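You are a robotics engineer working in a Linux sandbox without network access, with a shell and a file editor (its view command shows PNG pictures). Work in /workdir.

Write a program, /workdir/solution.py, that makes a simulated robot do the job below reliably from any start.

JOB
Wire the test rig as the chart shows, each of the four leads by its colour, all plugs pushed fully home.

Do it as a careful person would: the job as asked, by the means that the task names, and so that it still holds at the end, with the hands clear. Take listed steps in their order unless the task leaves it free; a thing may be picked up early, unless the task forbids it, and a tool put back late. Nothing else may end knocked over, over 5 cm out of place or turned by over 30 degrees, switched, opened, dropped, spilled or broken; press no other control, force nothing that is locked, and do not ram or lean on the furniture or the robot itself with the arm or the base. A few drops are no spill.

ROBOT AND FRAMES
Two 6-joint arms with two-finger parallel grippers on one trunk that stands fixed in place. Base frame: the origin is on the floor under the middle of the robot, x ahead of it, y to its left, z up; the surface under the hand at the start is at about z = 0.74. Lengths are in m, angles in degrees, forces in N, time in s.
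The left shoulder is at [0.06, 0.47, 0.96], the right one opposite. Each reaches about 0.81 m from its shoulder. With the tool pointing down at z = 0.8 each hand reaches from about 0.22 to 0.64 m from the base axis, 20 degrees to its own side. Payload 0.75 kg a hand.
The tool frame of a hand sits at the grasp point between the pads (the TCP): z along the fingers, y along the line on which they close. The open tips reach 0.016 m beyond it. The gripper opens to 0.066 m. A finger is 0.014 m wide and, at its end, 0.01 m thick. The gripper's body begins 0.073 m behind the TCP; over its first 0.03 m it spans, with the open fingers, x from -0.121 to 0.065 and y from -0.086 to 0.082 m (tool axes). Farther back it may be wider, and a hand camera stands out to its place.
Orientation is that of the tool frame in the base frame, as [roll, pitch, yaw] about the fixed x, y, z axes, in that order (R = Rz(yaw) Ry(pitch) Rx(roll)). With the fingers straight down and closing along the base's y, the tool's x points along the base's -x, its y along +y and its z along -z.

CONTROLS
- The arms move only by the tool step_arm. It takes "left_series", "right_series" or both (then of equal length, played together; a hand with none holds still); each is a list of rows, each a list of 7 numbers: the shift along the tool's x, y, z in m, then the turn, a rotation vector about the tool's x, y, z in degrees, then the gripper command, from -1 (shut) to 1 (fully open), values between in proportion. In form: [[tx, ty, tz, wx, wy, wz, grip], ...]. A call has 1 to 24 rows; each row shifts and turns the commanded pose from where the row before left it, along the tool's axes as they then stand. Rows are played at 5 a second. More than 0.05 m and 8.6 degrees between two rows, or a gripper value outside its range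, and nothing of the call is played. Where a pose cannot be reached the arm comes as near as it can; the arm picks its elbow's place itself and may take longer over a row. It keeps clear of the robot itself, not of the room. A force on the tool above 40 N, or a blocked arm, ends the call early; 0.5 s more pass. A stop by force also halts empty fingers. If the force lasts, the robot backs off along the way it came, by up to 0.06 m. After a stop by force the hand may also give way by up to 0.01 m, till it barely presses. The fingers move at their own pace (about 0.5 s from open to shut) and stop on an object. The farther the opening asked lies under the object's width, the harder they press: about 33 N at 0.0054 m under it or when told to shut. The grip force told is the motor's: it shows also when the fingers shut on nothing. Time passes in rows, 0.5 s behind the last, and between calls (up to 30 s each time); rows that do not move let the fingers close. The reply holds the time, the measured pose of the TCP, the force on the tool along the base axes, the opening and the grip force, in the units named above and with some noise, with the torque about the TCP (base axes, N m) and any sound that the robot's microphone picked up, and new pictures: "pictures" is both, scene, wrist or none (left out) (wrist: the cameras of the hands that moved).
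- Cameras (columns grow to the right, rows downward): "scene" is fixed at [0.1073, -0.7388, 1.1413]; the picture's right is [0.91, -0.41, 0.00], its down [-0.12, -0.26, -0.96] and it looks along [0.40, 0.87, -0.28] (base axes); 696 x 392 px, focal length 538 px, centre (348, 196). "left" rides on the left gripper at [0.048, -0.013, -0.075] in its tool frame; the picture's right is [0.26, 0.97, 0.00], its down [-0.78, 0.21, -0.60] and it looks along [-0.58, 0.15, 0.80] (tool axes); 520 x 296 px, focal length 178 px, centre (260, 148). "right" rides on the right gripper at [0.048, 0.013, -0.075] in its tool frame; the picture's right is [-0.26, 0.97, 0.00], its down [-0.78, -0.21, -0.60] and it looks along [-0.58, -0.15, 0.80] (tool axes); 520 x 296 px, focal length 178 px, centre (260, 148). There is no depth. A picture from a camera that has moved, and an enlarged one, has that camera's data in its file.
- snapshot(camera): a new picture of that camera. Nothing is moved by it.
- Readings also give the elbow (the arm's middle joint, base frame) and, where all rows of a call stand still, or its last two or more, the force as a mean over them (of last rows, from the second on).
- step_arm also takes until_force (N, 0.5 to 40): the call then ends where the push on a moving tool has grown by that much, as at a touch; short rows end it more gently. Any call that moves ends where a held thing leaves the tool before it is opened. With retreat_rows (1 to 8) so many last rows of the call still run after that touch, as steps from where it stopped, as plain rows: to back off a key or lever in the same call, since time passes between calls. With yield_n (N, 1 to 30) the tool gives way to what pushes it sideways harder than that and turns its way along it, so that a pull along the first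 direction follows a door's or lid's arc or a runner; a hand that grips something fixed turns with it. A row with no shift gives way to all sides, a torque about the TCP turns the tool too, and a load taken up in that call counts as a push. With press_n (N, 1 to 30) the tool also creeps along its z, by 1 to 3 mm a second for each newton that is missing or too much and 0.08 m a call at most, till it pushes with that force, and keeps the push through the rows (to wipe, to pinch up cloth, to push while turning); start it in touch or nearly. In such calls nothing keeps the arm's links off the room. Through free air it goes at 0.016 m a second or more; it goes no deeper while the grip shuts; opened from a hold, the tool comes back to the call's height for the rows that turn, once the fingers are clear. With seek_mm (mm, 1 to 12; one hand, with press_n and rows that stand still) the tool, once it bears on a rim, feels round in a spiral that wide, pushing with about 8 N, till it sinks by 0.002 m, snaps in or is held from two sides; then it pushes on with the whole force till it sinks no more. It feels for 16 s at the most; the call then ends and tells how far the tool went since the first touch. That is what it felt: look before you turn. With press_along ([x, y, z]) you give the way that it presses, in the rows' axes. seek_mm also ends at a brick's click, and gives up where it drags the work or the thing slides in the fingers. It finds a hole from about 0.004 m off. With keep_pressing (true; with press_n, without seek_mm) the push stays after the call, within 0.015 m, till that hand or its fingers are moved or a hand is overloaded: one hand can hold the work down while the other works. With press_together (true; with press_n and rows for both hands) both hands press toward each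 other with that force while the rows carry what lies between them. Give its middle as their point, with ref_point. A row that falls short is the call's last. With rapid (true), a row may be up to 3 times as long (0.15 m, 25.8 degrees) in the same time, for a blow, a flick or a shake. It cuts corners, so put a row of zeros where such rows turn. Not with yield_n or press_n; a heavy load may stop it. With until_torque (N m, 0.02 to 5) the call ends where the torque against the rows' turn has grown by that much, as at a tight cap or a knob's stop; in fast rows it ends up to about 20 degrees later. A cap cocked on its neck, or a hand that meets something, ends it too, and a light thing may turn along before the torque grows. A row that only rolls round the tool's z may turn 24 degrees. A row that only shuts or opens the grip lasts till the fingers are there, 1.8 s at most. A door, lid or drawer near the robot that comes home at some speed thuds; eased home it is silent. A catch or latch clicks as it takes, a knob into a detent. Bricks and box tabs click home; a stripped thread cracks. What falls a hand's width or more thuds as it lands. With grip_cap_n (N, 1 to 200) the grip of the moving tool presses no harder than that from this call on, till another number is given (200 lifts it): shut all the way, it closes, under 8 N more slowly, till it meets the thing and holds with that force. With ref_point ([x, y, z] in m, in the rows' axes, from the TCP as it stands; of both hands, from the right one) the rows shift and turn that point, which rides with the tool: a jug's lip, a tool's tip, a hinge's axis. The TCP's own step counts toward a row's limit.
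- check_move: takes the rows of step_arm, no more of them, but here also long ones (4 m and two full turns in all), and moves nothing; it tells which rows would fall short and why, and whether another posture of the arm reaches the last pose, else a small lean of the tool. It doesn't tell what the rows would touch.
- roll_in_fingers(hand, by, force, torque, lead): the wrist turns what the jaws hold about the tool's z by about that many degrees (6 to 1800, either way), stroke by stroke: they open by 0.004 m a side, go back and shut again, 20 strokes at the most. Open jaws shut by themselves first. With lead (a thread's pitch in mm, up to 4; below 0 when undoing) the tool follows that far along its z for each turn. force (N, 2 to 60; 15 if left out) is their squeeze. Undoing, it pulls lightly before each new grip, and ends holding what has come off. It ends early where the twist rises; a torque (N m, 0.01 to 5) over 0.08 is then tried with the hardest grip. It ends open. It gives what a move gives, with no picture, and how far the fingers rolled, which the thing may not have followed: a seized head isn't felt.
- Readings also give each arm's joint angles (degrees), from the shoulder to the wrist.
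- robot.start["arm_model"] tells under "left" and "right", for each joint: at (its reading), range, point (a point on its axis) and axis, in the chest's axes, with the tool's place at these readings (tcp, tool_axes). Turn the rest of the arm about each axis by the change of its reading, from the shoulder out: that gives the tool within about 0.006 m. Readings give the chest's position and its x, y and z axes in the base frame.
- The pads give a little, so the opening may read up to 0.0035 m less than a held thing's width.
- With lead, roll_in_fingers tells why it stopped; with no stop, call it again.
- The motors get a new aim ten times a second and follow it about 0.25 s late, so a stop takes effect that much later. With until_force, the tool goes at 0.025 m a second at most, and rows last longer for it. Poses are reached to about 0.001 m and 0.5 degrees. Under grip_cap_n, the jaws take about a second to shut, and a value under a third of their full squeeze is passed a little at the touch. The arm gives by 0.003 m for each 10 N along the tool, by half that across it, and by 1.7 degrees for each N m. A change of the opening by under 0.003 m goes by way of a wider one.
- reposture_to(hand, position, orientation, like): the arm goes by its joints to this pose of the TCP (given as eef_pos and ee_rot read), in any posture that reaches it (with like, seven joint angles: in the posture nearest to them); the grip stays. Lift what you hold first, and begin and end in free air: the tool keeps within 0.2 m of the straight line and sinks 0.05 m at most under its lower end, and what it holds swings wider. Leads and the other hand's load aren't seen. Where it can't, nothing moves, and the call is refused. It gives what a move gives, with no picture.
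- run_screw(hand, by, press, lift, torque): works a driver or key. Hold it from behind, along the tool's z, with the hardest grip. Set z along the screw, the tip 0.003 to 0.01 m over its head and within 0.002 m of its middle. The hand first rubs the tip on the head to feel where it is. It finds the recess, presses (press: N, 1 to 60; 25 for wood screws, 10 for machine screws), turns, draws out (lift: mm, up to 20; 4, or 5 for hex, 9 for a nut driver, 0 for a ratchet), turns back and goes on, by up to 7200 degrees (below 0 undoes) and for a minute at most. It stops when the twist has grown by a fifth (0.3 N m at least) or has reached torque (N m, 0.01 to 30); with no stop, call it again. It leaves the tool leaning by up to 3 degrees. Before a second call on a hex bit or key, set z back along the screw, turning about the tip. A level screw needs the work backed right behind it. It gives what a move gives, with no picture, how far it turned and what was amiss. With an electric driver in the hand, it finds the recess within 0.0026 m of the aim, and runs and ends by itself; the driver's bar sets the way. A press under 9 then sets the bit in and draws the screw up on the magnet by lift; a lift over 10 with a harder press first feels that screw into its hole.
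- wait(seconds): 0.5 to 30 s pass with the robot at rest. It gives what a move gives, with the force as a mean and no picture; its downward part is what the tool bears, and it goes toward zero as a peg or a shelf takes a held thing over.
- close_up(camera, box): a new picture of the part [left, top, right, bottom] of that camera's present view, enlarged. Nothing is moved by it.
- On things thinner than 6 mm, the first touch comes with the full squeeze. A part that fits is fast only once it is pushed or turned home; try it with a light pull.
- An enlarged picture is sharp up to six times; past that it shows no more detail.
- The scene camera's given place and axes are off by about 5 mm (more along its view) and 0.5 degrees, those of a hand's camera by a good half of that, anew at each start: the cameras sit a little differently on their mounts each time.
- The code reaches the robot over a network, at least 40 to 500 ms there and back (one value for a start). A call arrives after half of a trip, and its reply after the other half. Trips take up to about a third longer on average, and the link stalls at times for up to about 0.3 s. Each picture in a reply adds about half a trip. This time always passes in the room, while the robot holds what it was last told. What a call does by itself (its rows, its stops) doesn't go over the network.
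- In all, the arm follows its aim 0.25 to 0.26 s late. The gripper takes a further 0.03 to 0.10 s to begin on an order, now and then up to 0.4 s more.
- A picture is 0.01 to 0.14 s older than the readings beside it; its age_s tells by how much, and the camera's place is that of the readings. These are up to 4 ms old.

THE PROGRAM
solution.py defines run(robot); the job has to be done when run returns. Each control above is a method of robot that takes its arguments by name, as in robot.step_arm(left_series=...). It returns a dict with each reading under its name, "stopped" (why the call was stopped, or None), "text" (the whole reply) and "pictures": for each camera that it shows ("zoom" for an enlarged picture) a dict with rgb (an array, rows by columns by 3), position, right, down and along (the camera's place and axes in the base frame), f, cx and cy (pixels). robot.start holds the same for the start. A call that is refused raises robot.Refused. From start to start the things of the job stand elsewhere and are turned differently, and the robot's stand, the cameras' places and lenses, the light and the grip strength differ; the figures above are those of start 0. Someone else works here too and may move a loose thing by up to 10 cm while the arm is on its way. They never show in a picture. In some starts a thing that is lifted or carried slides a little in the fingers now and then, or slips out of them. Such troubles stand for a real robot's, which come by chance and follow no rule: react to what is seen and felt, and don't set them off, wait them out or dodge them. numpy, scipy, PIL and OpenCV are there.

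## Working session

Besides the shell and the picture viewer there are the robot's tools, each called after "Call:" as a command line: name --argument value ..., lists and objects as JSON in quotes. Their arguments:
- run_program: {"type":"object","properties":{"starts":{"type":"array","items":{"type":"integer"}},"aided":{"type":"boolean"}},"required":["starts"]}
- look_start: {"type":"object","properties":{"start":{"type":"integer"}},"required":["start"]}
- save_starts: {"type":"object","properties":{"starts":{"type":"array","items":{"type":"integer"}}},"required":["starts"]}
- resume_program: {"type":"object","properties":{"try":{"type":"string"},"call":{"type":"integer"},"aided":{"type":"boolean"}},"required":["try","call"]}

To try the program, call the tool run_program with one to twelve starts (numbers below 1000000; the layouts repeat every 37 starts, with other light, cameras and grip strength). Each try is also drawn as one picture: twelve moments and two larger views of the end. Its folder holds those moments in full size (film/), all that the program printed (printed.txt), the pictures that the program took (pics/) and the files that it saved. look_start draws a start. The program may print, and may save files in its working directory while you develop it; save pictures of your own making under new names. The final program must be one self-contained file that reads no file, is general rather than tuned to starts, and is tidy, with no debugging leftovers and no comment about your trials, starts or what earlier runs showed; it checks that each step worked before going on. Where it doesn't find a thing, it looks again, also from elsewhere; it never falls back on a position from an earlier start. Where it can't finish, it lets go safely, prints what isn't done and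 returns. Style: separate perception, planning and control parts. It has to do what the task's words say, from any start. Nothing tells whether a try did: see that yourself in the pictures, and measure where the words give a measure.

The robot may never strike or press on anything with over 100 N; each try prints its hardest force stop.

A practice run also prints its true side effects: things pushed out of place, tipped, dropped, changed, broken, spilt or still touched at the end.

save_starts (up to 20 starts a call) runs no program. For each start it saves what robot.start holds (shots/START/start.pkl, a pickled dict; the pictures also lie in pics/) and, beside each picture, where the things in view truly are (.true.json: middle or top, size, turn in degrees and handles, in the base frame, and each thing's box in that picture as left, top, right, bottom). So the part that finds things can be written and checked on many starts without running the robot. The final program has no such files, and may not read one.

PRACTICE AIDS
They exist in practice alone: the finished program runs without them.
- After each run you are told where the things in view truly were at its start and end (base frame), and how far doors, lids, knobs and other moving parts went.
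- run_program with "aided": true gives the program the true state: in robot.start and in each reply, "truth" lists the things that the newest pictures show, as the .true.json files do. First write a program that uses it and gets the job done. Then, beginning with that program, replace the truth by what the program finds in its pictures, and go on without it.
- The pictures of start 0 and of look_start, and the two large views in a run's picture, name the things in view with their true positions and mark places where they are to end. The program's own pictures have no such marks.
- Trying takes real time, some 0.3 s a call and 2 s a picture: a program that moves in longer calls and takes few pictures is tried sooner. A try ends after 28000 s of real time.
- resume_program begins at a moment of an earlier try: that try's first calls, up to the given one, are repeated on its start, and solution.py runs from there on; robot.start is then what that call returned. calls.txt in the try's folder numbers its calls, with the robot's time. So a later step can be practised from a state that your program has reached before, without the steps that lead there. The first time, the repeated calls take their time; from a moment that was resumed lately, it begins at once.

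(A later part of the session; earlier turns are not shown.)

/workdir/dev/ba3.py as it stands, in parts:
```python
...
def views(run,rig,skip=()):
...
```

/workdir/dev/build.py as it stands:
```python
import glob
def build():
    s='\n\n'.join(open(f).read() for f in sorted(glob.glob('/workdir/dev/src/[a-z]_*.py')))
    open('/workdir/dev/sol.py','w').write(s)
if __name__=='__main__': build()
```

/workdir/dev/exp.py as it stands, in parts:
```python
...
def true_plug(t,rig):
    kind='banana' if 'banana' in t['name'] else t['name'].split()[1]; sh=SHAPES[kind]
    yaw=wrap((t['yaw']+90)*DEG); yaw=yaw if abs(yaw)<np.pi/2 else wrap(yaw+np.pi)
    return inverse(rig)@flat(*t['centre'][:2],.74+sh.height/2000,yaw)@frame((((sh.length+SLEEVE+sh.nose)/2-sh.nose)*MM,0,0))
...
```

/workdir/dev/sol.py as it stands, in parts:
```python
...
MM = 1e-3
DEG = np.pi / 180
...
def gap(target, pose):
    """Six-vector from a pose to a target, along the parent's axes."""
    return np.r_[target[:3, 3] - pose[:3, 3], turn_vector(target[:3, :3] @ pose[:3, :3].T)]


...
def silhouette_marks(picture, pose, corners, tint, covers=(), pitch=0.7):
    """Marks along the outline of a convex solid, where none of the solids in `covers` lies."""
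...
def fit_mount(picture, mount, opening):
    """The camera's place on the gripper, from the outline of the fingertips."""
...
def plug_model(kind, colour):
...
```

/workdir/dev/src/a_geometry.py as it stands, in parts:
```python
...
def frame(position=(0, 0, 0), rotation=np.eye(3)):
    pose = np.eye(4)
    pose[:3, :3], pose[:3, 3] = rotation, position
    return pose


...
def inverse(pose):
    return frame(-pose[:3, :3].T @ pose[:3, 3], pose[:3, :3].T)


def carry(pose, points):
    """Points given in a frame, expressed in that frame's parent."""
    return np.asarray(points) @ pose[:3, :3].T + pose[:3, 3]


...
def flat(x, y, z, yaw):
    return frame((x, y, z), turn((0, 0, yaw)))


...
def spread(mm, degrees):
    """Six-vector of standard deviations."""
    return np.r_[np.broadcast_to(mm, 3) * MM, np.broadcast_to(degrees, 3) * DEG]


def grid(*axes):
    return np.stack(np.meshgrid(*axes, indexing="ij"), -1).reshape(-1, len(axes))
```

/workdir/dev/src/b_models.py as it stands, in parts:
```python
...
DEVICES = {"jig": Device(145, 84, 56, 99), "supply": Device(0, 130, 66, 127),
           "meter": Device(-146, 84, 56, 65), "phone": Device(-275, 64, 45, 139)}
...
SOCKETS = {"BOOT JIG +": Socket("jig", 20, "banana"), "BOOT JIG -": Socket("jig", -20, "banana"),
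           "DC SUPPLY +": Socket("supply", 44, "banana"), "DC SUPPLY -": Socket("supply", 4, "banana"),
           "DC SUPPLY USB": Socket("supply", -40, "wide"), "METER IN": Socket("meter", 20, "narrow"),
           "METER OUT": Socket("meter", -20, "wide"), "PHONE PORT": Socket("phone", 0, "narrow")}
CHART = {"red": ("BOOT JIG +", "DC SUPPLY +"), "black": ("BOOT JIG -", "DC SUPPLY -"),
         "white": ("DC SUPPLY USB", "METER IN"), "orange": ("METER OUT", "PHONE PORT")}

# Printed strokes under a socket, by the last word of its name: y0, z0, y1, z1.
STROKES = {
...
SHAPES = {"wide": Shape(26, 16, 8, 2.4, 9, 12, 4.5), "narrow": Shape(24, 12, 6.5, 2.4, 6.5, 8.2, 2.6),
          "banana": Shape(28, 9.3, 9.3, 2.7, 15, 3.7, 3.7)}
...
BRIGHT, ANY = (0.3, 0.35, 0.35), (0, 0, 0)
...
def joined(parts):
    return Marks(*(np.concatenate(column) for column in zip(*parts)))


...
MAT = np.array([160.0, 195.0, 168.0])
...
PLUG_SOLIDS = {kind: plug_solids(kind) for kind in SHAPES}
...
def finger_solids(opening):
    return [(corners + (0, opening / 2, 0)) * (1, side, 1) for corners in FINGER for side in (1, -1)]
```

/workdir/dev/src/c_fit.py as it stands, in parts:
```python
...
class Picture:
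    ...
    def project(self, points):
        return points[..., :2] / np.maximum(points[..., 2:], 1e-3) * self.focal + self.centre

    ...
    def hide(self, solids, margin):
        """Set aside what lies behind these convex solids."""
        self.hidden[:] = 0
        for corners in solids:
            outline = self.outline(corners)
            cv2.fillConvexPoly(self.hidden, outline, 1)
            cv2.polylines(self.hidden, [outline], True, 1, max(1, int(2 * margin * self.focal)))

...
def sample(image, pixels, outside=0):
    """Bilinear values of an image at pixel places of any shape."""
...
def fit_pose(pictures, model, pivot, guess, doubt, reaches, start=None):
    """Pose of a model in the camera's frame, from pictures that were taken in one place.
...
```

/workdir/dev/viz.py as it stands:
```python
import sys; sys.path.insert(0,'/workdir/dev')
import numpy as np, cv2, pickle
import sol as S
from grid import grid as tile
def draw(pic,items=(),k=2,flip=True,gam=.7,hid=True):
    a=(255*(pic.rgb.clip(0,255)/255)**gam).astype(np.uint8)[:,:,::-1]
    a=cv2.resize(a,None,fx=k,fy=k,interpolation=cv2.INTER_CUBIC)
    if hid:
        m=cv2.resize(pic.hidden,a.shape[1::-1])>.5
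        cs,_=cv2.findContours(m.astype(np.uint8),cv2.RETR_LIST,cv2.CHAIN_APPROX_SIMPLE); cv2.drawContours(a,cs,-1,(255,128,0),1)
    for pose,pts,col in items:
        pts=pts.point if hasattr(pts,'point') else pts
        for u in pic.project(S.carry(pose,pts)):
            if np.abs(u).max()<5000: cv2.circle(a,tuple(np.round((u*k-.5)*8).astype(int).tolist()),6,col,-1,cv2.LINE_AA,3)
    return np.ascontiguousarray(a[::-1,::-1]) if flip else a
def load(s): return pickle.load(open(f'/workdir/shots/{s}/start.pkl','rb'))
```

```bash
cd /workdir; cat > dev/src/e_plugs.py <<'EOF'
# ======================================================================================
# Perception: loose plugs on the mat
# ======================================================================================

Plug = namedtuple("Plug", "colour kind pose score")


def ramp(values, low, high):
    return np.clip((values - low) / (high - low), 0, 1)


def bench_places(picture, camera, height):
    """Where each pixel's ray meets the level plane at this height, and how far away that is."""
    columns, rows = np.meshgrid(*(np.arange(n) + 0.5 for n in picture.size))
    rays = np.dstack([(np.dstack([columns, rows]) - picture.centre) / picture.focal, np.ones_like(rows)])
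    rays = rays @ camera[:3, :3].T
    depth = (camera[2, 3] - height) / np.maximum(-rays[..., 2], 1e-3)
    return camera[:3, 3] + rays * depth[..., None], depth


def mat_colour(picture, camera):
    """The mat's colour where it shows in front of the devices, or None."""
    places = bench_places(picture, camera, 0)[0]
    x, y = places[..., 0], places[..., 1]
    chosen = (picture.hidden == 0) & (x > -0.25) & (x < -0.01) & (y > -0.33) & (y < 0.28)
    return np.median(picture.rgb[chosen], 0) if chosen.mean() > 0.05 else None


def colour_maps(picture):
    """For each lead's colour, how much of it each pixel shows; NaN where the bench is hidden."""
    rgb = cv2.GaussianBlur(picture.rgb, (0, 0), 0.7) / MAT.astype(np.float32)
    green = rgb[..., 1]
    plain = (np.abs(rgb / (green[..., None] + 0.02) - 1).max(-1) < 0.1) & (green > 0.4) & (picture.hidden == 0)
    sums = cv2.resize(np.dstack([rgb, np.ones_like(green)]) * plain[..., None], None, fx=0.125, fy=0.125,
                      interpolation=cv2.INTER_AREA)
    sums = cv2.resize(cv2.GaussianBlur(sums, (0, 0), picture.focal / 150), green.shape[::-1]) + 0.01
    red, green, blue = np.moveaxis(rgb / (sums[..., :3] / sums[..., 3:]), -1, 0)
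    warm = red - green
    yellow = (green - blue) / np.maximum(warm, 0.1)
    maps = {"red": ramp(warm, 0.2, 0.7) * ramp(yellow, 0.3, 0.15) * ramp(green, 1.1, 0.9),
            "orange": ramp(warm, 0.15, 0.55) * ramp(yellow, 0.15, 0.3),
            "white": ramp(np.minimum(red, blue) - green, 0.03, 0.11) * ramp(green, 0.7, 0.95),
            "black": ramp(green, 0.72, 0.48) * ramp(warm, 0.35, 0.2)}
    return {colour: np.where(picture.hidden > 0, np.nan, values).astype(np.float32) for colour, values in maps.items()}


def plug_pattern(kind):
    """Points in and beside a plug, and their weights: above zero where its colour belongs."""
    length, width, _, _, nose, _, _ = SHAPES[kind]
    along, half = np.linspace(-length + 2, -2.5, 6), width / 2
    groups = [(grid(along, [1.3 - half, half - 1.3]), 0.3), (grid(-length - np.arange(3, 18, 3), [0]), 0.15),
              (grid(along, [-half - 1.7, half + 1.7]), -0.3), (grid(-length - np.array([2.5, 6]), [-5, 5]), -0.1),
              (grid([2], [1 - half, half - 1]), -0.07), (grid([nose - 1, nose + 4], [0]), -0.08)]
    return (np.concatenate([points for points, _ in groups]) * MM,
            np.concatenate([np.full(len(points), weight / len(points)) for points, weight in groups]))


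def plug_scores(picture, values, kind, poses):
    """How well a plug at each of these poses in the camera's frame explains a colour map, from -1 to 1."""
    points, weights = plug_pattern(kind)
    rise = np.where(weights < 0, 0.35 * SHAPES[kind].height * MM, 0)
    seen = [sample(values, picture.project(np.c_[points, sign * rise] @ poses[:, :3, :3].transpose(0, 2, 1)
                                           + poses[:, None, :3, 3]), np.nan) for sign in (-1, 1)]
    return np.nan_to_num(2 * np.fmin(*seen) - 1) @ weights


def thick_spots(picture, values, camera):
    """Places on the bench where a colour lies thicker than a cable, the thickest first."""
    xs, ys = np.arange(-0.4, 0.12, 0.0015), np.arange(-0.5, 0.45, 0.0015)
    places = grid(xs, ys, [4 * MM])
    local = carry(inverse(camera), places)
    steep = np.linalg.norm(local, axis=1) < 2.6 * camera[2, 3]
    top = (np.nan_to_num(sample(values, picture.project(local))) * steep).reshape(len(xs), len(ys))
    thick = cv2.GaussianBlur(top, (0, 0), 2.0)
    thick = np.where(thick > 0.6, thick - cv2.GaussianBlur(top, (0, 0), 9.0), 0)
    spots = []
    while len(spots) < 12 and thick.max() > 0.25:
        row, column = np.unravel_index(thick.argmax(), thick.shape)
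        spots.append(np.array([xs[row], ys[column]]))
        cv2.circle(thick, (int(column), int(row)), 12, 0, -1)
    return spots


def fit_loose(picture, values, camera, colour, kind, spot):
    """The best plug of this kind round a spot."""
    shape, to_camera = SHAPES[kind], inverse(camera)
    middle = frame((-shape.length / 2 * MM, 0, 0))
    poses = np.array([to_camera @ flat(*spot, shape.height / 2 * MM, yaw) for yaw in np.arange(0, 360, 10) * DEG])
    shifts = np.array([frame(shift) for shift in grid(np.arange(-12, 13, 2) * MM, np.arange(-4.5, 5, 1.5) * MM, [0])])
    poses = (poses[:, None] @ shifts @ inverse(middle)).reshape(-1, 4, 4)
    scores = plug_scores(picture, values, kind, poses)
    pose = poses[scores.argmax()]
    if scores.max() > 0.4:
        reach = MM / pose[2, 3]
        pose = fit_pose([picture], plug_model(kind, colour), pose @ middle, pose, spread((2, 2, 0.5), (2, 1, 5)),
                        (2.5 * reach, 1.5 * reach, reach)).pose
    return Plug(colour, kind, camera @ pose, plug_scores(picture, values, kind, pose[None])[0])


def find_plugs(picture, maps, camera, colours):
    """The loose plugs of these colours in a picture, with their poses in the rig's frame."""
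    plugs = []
    for colour in colours:
        kinds = {SOCKETS[name].kind for name in CHART[colour]}
        found = [fit_loose(picture, maps[colour], camera, colour, kind, spot)
                 for spot in thick_spots(picture, maps[colour], camera) for kind in sorted(kinds)]
        kept = []
        for plug in sorted(found, key=lambda plug: -plug.score):
            if plug.score > 0.55 and all(apart(plug, other) > 0.008 for other in kept):
                kept.append(plug)
        plugs += kept[:2]
    return plugs


def spine(plug):
    return carry(plug.pose, grid(np.linspace(-SHAPES[plug.kind].length, 0, 8) * MM, [0], [0]))


def apart(plug, other):
    """The least distance between two plugs' axes."""
    return np.linalg.norm(spine(plug)[:, None] - spine(other), axis=-1).min()
EOF
python - <<'EOF'
p='/workdir/dev/src/b_models.py'; s=open(p).read()
s=s.replace('''# Printed strokes''','''DEVICE_SOLIDS = [grid([0, depth], [y - width / 2, y + width / 2], [0, height]) * MM
                 for y, width, height, depth in DEVICES.values()]

# Printed strokes''')
open(p,'w').write(s)
EOF
python dev/build.py; cat > dev/t7.py <<'EOF'
import sys; sys.path.insert(0,'/workdir/dev')
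from viz import *; from sol import *; import glob,kit,time
from exp import true_plug
np.set_printoptions(precision=1,suppress=True,linewidth=200)
ims=[];mp=[]; which=int(sys.argv[1])
for d in sorted(glob.glob('/workdir/runs/013*')):
    rig,tr,out=pickle.load(open(d+'/views.pkl','rb')); T=[(t['name'],true_plug(t,rig)) for t in tr if 'plug' in t['name']]
    for o in out:
        h,C,M,op=o[:4]; z=o[which]
        z.hide([carry(inverse(M),s) for s in finger_solids(op)]+[carry(inverse(C),s) for s in DEVICE_SOLIDS],.006)
        m=mat_colour(z,C); z.rgb=(z.rgb*MAT/m).astype('f4'); t0=time.time(); maps=colour_maps(z); F=find_plugs(z,maps,C,CHART); r=[]
        for p in F:
            n,P=min([t for t in T if t[0].startswith(p.colour)],key=lambda t:np.linalg.norm(t[1][:2,3]-p.pose[:2,3])); g=gap(p.pose,P)
            bad=p.kind not in n or abs(g[5])>.15 or np.linalg.norm(g[:2])>.025
            r.append(f"{p.colour[0]}{p.kind[0]} {p.score:.2f} ({g[0]*1e3:.0f},{g[1]*1e3:.0f},{g[5]/DEG:.0f}){'BAD' if bad else ''}")
        print(d[-7:],h[0],m,f'{time.time()-t0:.1f}s',*r)
        ims.append(draw(z,[(inverse(C)@p.pose,joined([silhouette_marks(z,inverse(C)@p.pose,s,ANY,pitch=3) for s in PLUG_SOLIDS[p.kind][:2]]),(255,0,0)) for p in F],k=1,gam=1))
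        v=sum(np.nan_to_num(maps[c])[...,None]*np.array(k) for c,k in zip(CHART,[(0,0,255),(255,80,0),(255,255,255),(0,200,200)])); mp.append(v.clip(0,255).astype('u1')[::-1,::-1])
tile(ims[:16],4,'/workdir/view/g.png'); tile(ims[16:],4,'/workdir/view/h.png'); tile([cv2.resize(m,None,fx=.7,fy=.7,interpolation=cv2.INTER_AREA) for m in mp],4,'/workdir/view/m.png')
EOF
python dev/t7.py 5
```

```text
start19 l [137. 178. 159.] 0.5s rb 0.99 (-0,-5,-2) rb 0.99 (-2,-5,0) bb 0.85 (-2,-6,1)
start19 l [131. 170. 153.] 0.6s rb 0.93 (-2,-4,-2) bb 1.00 (-0,-5,0) bb 0.77 (-1,-6,-0) wn 0.80 (1,-10,-4)BAD
start19 r [171. 200. 169.] 1.6s bb 1.00 (-0,-5,-1) bb 0.80 (-1,-4,-2) wn 1.00 (-1,-7,-1) ww 0.99 (-0,-7,-1) ow 0.99 (1,-8,0) on 0.97 (-0,-9,1)
start19 r [172. 201. 168.] 1.3s bb 0.70 (-17,-211,166)BAD bb 0.69 (-127,-370,-177)BAD ww 0.96 (-0,-3,-1) wn 0.77 (-2,-4,-0) on 1.00 (-0,-5,-0) ow 1.00 (1,-3,-1)
_start2 l [203. 242. 209.] 0.8s rb 0.91 (8,-0,1) rb 0.91 (6,-0,-0) bb 0.86 (5,1,2) bb 0.56 (2,343,174)BAD
_start2 l [193. 230. 198.] 0.8s rb 1.00 (6,4,-1) rb 0.90 (6,3,0) bb 1.00 (5,4,0) bb 0.99 (5,2,-2) ww 0.99 (7,1,0)
_start2 r [174. 195. 164.] 1.0s rb 0.88 (5,4,-0) bb 0.87 (4,3,-5) wn 1.00 (8,2,-0) ww 1.00 (6,3,-0) ow 0.99 (4,2,0) on 0.94 (4,2,0)
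_start2 r [188. 210. 176.] 2.3s bb 0.68 (39,-354,39)BAD bb 0.67 (-30,-354,39)BAD wn 0.97 (5,4,-0) wn 0.59 (-92,-230,-154)BAD ow 1.00 (4,3,-0) on 1.00 (4,3,-0)
start24 l [158. 188. 159.] 0.8s rb 1.00 (-3,5,-1) rb 0.97 (-3,5,1) bb 0.81 (-4,6,1)
start24 l [159. 189. 160.] 0.8s rb 1.00 (-3,7,0) rb 1.00 (-5,8,-0) bb 1.00 (-4,7,1) bb 0.97 (-4,7,1) ww 0.99 (-2,5,0)
start24 r [143. 169. 143.] 0.9s rb 0.97 (-1,8,-1) bb 0.99 (-3,7,1) bb 0.56 (20,-83,163)BAD wn 1.00 (-1,5,0) ww 0.98 (-1,6,0) ow 0.99 (-1,4,-0) on 0.94 (-2,6,0)
start24 r [148. 173. 147.] 1.2s bb 0.57 (14,-202,168)BAD wn 1.00 (-1,7,-1) wn 0.59 (-115,-231,-170)BAD on 0.99 (-2,7,1) ow 0.78 (-1,6,-0)
start29 l [174. 209. 176.] 0.5s rb 1.00 (-2,-4,1) rb 0.99 (-3,-3,1) bb 0.93 (-4,-5,1) bb 0.56 (-11,404,-170)BAD
start29 l [173. 208. 176.] 0.7s rb 0.99 (-3,-1,-1) bb 1.00 (-4,-2,0) bb 1.00 (-3,-3,0) wn 1.00 (-3,-6,-2) ww 0.99 (-3,-5,-1)
start29 r [163. 185. 152.] 1.0s bb 0.95 (-4,-3,-0) wn 0.99 (-4,-4,-1) ww 0.96 (-4,-3,-0) on 0.99 (-5,-5,-1) ow 0.99 (-5,-5,-1)
start29 r [157. 178. 146.] 1.5s bb 0.69 (-63,-366,-172)BAD wn 1.00 (-3,-2,-0) wn 0.59 (-123,-272,-177)BAD on 0.99 (-4,-4,-1) ow 0.99 (-3,-4,-1)
start30 l [136. 163. 143.] 0.4s rb 1.00 (6,-10,1) rb 1.00 (5,-10,1) bb 1.00 (5,-10,1) bb 0.93 (6,-10,0)
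start30 l [135. 160. 142.] 0.4s rb 1.00 (7,-9,1) rb 1.00 (5,-8,0) bb 1.00 (6,-9,0) bb 1.00 (5,-9,0) ww 0.78 (6,-10,0)
start30 r [133. 166. 150.] 0.5s bb 0.74 (6,-9,5) on 0.98 (8,-10,1) ow 0.97 (7,-10,1)
start30 r [132. 165. 148.] 1.0s bb 0.60 (31,-252,-165)BAD wn 0.59 (-36,-343,178)BAD wn 0.55 (40,-443,176)BAD ow 1.00 (7,-10,-0) on 1.00 (8,-10,0)
start36 l [181. 221. 179.] 0.2s bb 0.88 (-1,-1,0) bb 0.57 (5,120,-150)BAD
start36 l [187. 227. 185.] 0.4s rb 1.00 (-1,2,-0) rb 0.72 (-1,0,-0) bb 1.00 (-2,1,1) bb 0.99 (-1,1,1) ww 1.00 (2,-3,-3)
start36 r [193. 225. 187.] 0.8s bb 1.00 (-3,2,0) bb 0.99 (-2,0,0) ww 1.00 (2,0,-0) wn 1.00 (-1,1,-1) on 0.97 (-2,1,-1) ow 0.94 (-2,1,-1)
start36 r [192. 225. 186.] 1.1s wn 1.00 (2,1,-0) ww 1.00 (-0,2,0) on 0.93 (-1,1,-0)
_start8 l [187. 224. 194.] 0.4s rb 1.00 (4,-1,-0) rb 1.00 (4,-2,-1) bb 0.93 (2,-2,-0) bb 0.78 (4,-2,-5)
_start8 l [191. 230. 200.] 0.4s rb 0.99 (3,0,-2) bb 1.00 (2,-1,-1) bb 1.00 (2,-1,-1) ww 0.99 (2,-5,-5)
_start8 r [165. 198. 171.] 0.7s bb 0.94 (2,0,-1) bb 0.65 (23,-96,160)BAD wn 1.00 (2,-3,-1) ww 0.99 (7,-1,-1) on 0.98 (1,-4,0) ow 0.98 (2,-3,-0)
_start8 r [158. 188. 164.] 1.2s bb 0.65 (25,-230,167)BAD wn 1.00 (2,0,-0) wn 0.59 (-123,-232,178)BAD on 0.99 (2,-2,-0) ow 0.80 (2,-1,-0)
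_start9 l [166. 202. 175.] 0.3s rb 1.00 (5,-1,-1) rb 1.00 (4,-1,-0) bb 0.57 (12,-0,-0)
_start9 l [166. 202. 176.] 0.3s rb 0.99 (5,1,0) bb 1.00 (4,-2,0) bb 0.97 (7,-1,0)
_start9 r [135. 163. 139.] 0.8s bb 1.00 (3,-2,-0) wn 0.99 (7,-3,-0) ww 0.98 (8,-3,1) ow 0.85 (4,-3,-1)
_start9 r [144. 172. 148.] 1.3s bb 0.68 (-59,-343,-16)BAD wn 0.91 (8,-1,2) wn 0.86 (5,2,5)BAD on 0.98 (3,-2,-0) ow 0.83 (4,-2,0)
```

View /workdir/view/m.png

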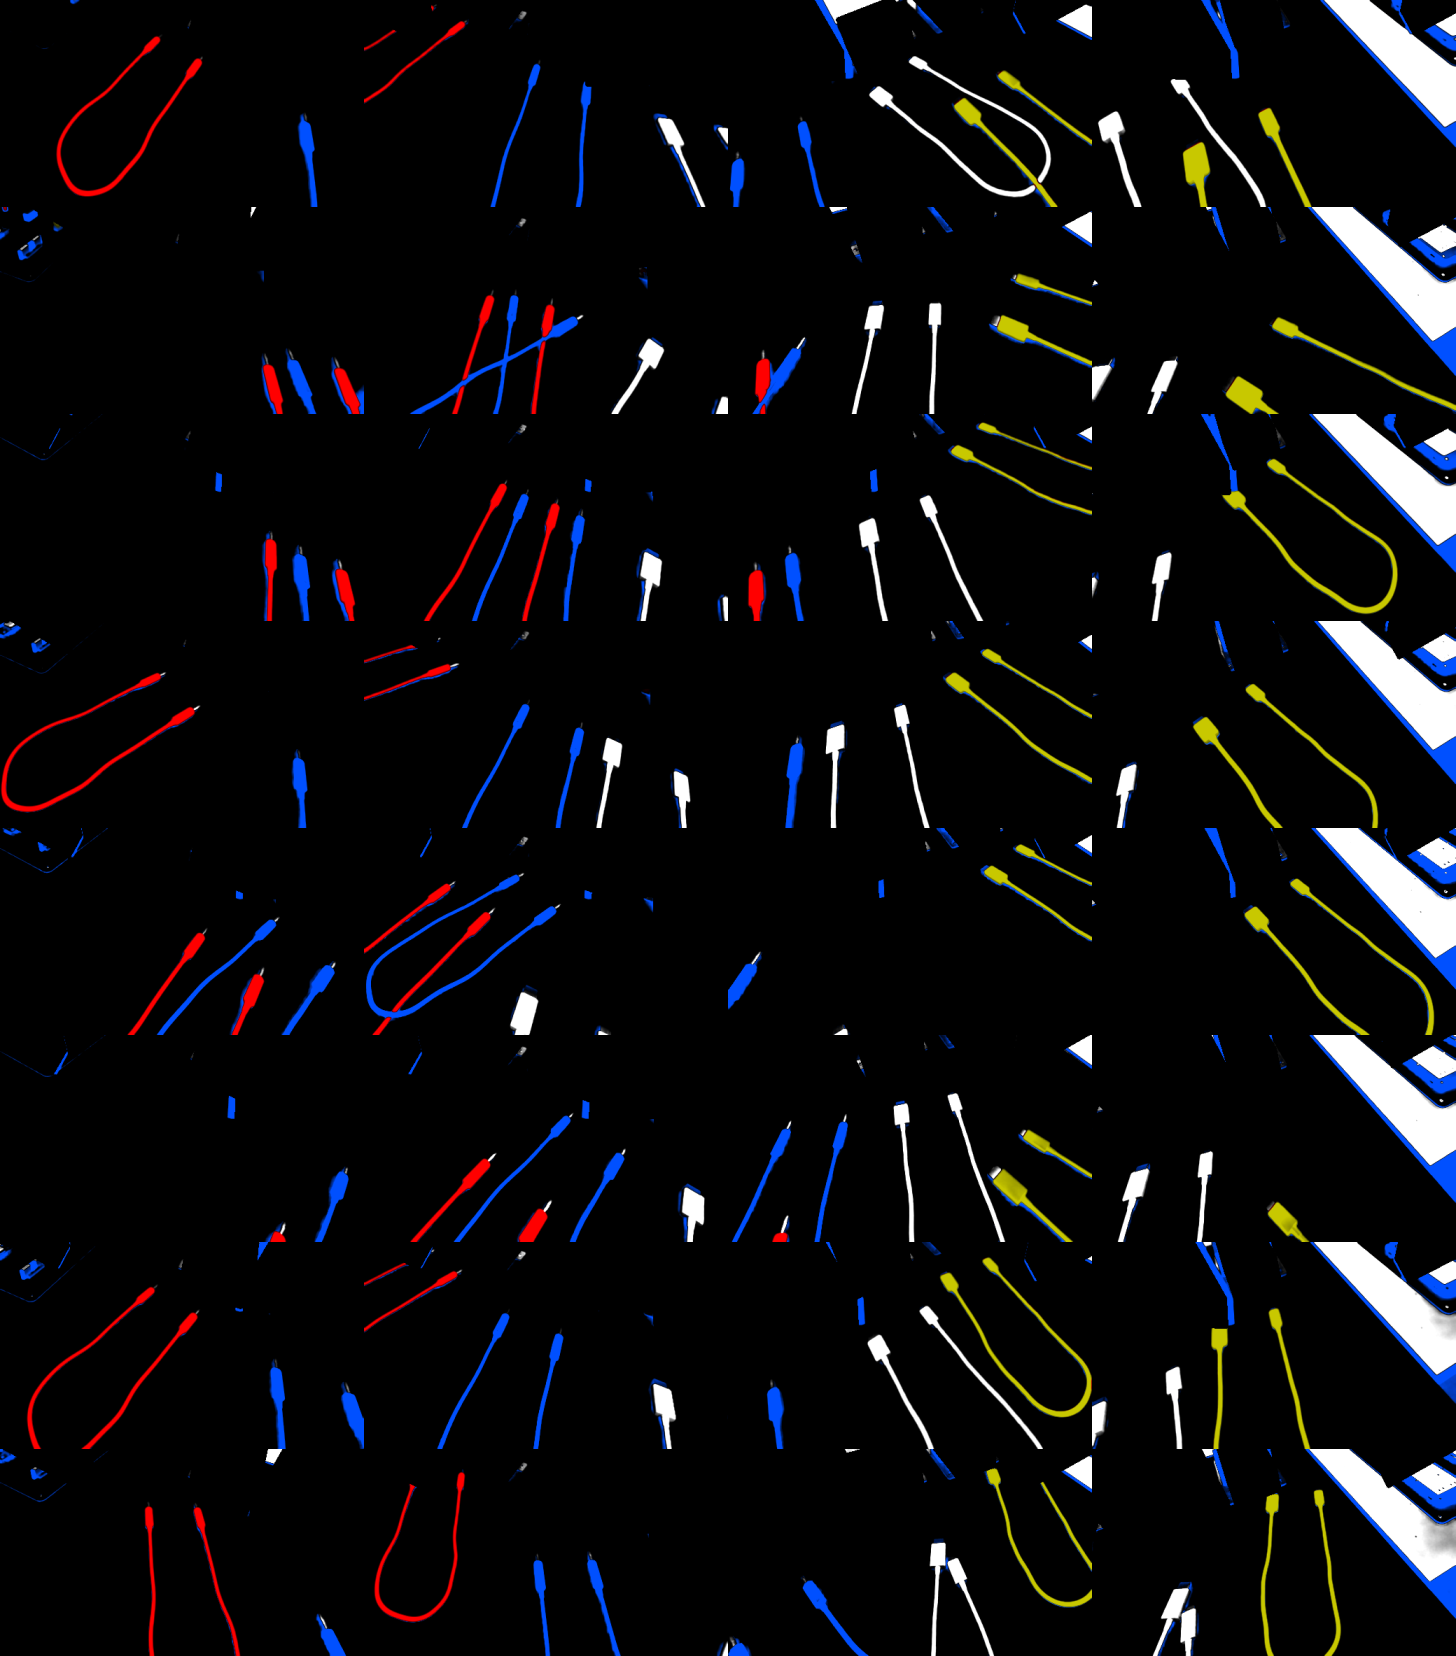

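```bash
cd /workdir; python - <<'EOF'
s=open('dev/t7.py').read()
s=s.replace("h,C,M,op=o[:4]; z=o[which]","h,C,M,op=o[:4]; z=o[which]; o[4].hidden[:]=0; M=inverse(fit_mount(o[4],M,op).pose)")
open('dev/t7.py','w').write(s)
p='dev/src/e_plugs.py'; s=open(p).read()
s=s.replace('''"black": ramp(green, 0.72, 0.48) * ramp(warm, 0.35, 0.2)}''','''"black": ramp(green - 3 * np.clip(grey, 0, 0.04), 0.62, 0.38) * ramp(warm, 0.35, 0.2)}''')
s=s.replace('''    warm = red - green
''','''    warm, grey = red - green, np.minimum(red, blue) - green
''').replace("ramp(np.minimum(red, blue) - green, 0.03, 0.11)","ramp(grey, 0.03, 0.11)").replace("plug.score > 0.55","plug.score > 0.6")
open(p,'w').write(s)
EOF
python dev/build.py; python dev/t7.py 4 | sed 's/([^)]*)//g' | cut -c1-9,27-; python dev/t7.py 5 | sed 's/([^)]*)//g' | cut -c1-9,27-
```

```text
start19 l 0.6s rb 0.79  rb 0.77  bb 0.98  bb 0.90 
start19 l 0.6s rb 0.69  ww 0.98  wn 0.96 
start19 r 1.4s bb 0.94  bb 0.64 BAD ww 0.92  wn 0.81  ow 0.85  on 0.70 
start19 r 1.4s bb 1.00  bb 0.64 BAD ww 0.95  wn 0.69  ow 0.96  on 0.90 
_start2 l 0.6s rb 0.93  rb 0.80  bb 0.93  bb 0.82 
_start2 l 0.6s rb 0.83  rb 0.76  bb 0.87  ww 0.96 
_start2 r 1.9s rb 0.88  bb 0.96  bb 0.67 BAD ww 0.97  wn 0.95  ow 0.88 
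_start2 r 1.8s bb 0.79 BAD bb 0.69 BAD wn 1.00  ww 0.91  ow 0.99  on 0.93 
start24 l 0.7s rb 0.97  rb 0.97  bb 1.00  bb 0.68 
start24 l 0.8s rb 0.91  rb 0.89  bb 0.89  bb 0.80  ww 0.98  wn 0.64  ow 0.69 
start24 r 1.4s rb 0.99  bb 0.96  bb 0.61 BAD ww 0.95  wn 0.89  ow 0.70 
start24 r 1.7s bb 0.68 BAD bb 0.63 BAD wn 0.98  ww 0.79  on 0.65 
start29 l 0.5s rb 0.90  rb 0.79  bb 0.97  bb 0.77 
start29 l 0.8s rb 0.77  bb 0.81  bb 0.76  wn 0.99  ww 0.98  ow 0.72  on 0.67 
start29 r 1.4s bb 1.00  bb 0.94  ww 0.99  wn 0.95  ow 0.81  on 0.73 
start29 r 1.2s bb 0.75 BAD bb 0.75 BAD wn 0.98  ow 0.94  on 0.88 
start30 l 0.7s rb 0.98  rb 0.96  bb 1.00  bb 0.95 
start30 l 0.7s rb 0.96  rb 0.87  bb 0.95  bb 0.90  ww 0.77 
start30 r 1.4s bb 1.00  bb 1.00  ow 0.85  on 0.73 
start30 r 1.1s bb 0.80 BAD bb 0.67 BAD ow 0.92  on 0.88 
start36 l 0.4s bb 0.97 
start36 l 0.6s rb 0.97  rb 0.69  bb 0.91  bb 0.80  ww 0.99 
start36 r 1.5s bb 0.98  bb 0.94  ww 0.93  wn 0.91  ow 0.93  on 0.86 
start36 r 1.1s bb 0.88  bb 0.75 BAD ww 0.97  wn 0.96  on 0.91 
_start8 l 0.5s rb 0.88  rb 0.81  bb 0.99  bb 0.97 
_start8 l 0.8s rb 0.82  bb 0.87  bb 0.85  ww 0.98  wn 0.74  ow 0.79 
_start8 r 1.4s bb 0.99  bb 0.64 BAD ww 0.91  wn 0.90  ow 0.63  on 0.62 
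_start8 r 1.3s bb 0.66 BAD bb 0.66 BAD wn 0.97  ww 0.92  on 0.73  ow 0.67 
_start9 l 0.5s rb 0.84  rb 0.83  bb 0.64 
_start9 l 0.5s rb 0.73  bb 0.94  bb 0.91 
_start9 r 1.3s bb 1.00  bb 0.62 BAD wn 0.99  ww 0.96  ow 0.63 
_start9 r 1.1s bb 0.82 BAD bb 0.65 BAD wn 0.95  ww 0.92  on 0.79  ow 0.66 
start19 l 0.3s rb 0.99  rb 0.99  bb 0.97 
start19 l 0.4s rb 0.93  bb 0.99  bb 0.80  wn 0.80 BAD
start19 r 1.1s bb 1.00  bb 0.80  wn 1.00  ww 0.99  ow 0.99  on 0.97 
start19 r 1.8s ww 0.96  wn 0.84  on 1.00  ow 1.00 
_start2 l 0.4s rb 0.91  rb 0.91  bb 0.97 
_start2 l 1.1s rb 1.00  rb 0.90  bb 1.00  bb 1.00  ww 0.99 
_start2 r 1.4s rb 0.88  bb 0.98  wn 1.00  ww 1.00  ow 0.99  on 0.94 
_start2 r 1.2s bb 0.68 BAD bb 0.66 BAD wn 0.97  ow 1.00  on 1.00 
start24 l 0.3s rb 1.00  rb 0.97  bb 0.96 
start24 l 0.6s rb 1.00  rb 1.00  bb 1.00  bb 1.00  ww 0.99 
start24 r 1.1s rb 0.97  bb 1.00  wn 1.00  ww 0.98  ow 0.99  on 0.94 
start24 r 1.0s wn 1.00  on 0.99  ow 0.68 
start29 l 0.3s rb 1.00  rb 0.99  bb 0.98 
start29 l 0.5s rb 0.99  bb 1.00  bb 1.00  wn 1.00  ww 0.99 
start29 r 1.0s bb 0.99  wn 0.99  ww 0.96  on 0.99  ow 0.99 
start29 r 1.2s bb 0.65 BAD wn 1.00  on 0.99  ow 0.99 
start30 l 0.5s rb 1.00  rb 1.00  bb 1.00  bb 1.00 
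start30 l 0.6s rb 1.00  rb 1.00  bb 1.00  bb 1.00  ww 0.78 
start30 r 0.6s bb 0.75  on 0.98  ow 0.97 
start30 r 1.6s bb 0.69 BAD ow 1.00  on 1.00 
start36 l 0.2s bb 0.99 
start36 l 0.5s rb 1.00  rb 0.72  bb 1.00  bb 1.00  ww 1.00 
start36 r 0.9s bb 1.00  bb 1.00  ww 1.00  wn 1.00  on 0.97  ow 0.94 
start36 r 1.3s bb 0.70 BAD wn 1.00  ww 1.00  on 0.93 
_start8 l 0.6s rb 1.00  rb 1.00  bb 0.99  bb 0.69 
_start8 l 0.6s rb 0.99  bb 1.00  bb 1.00  ww 0.99 
_start8 r 1.0s bb 1.00  wn 1.00  ww 0.99  on 0.98  ow 0.98 
_start8 r 1.8s wn 1.00  on 0.99  ow 0.79 
_start9 l 0.5s rb 1.00  rb 1.00 
_start9 l 0.4s rb 0.99  bb 1.00  bb 1.00 
_start9 r 0.9s bb 1.00  wn 0.99  ww 0.98  ow 0.85 
_start9 r 1.2s bb 0.68 BAD wn 0.91  wn 0.86 BAD on 0.98  ow 0.83 
```

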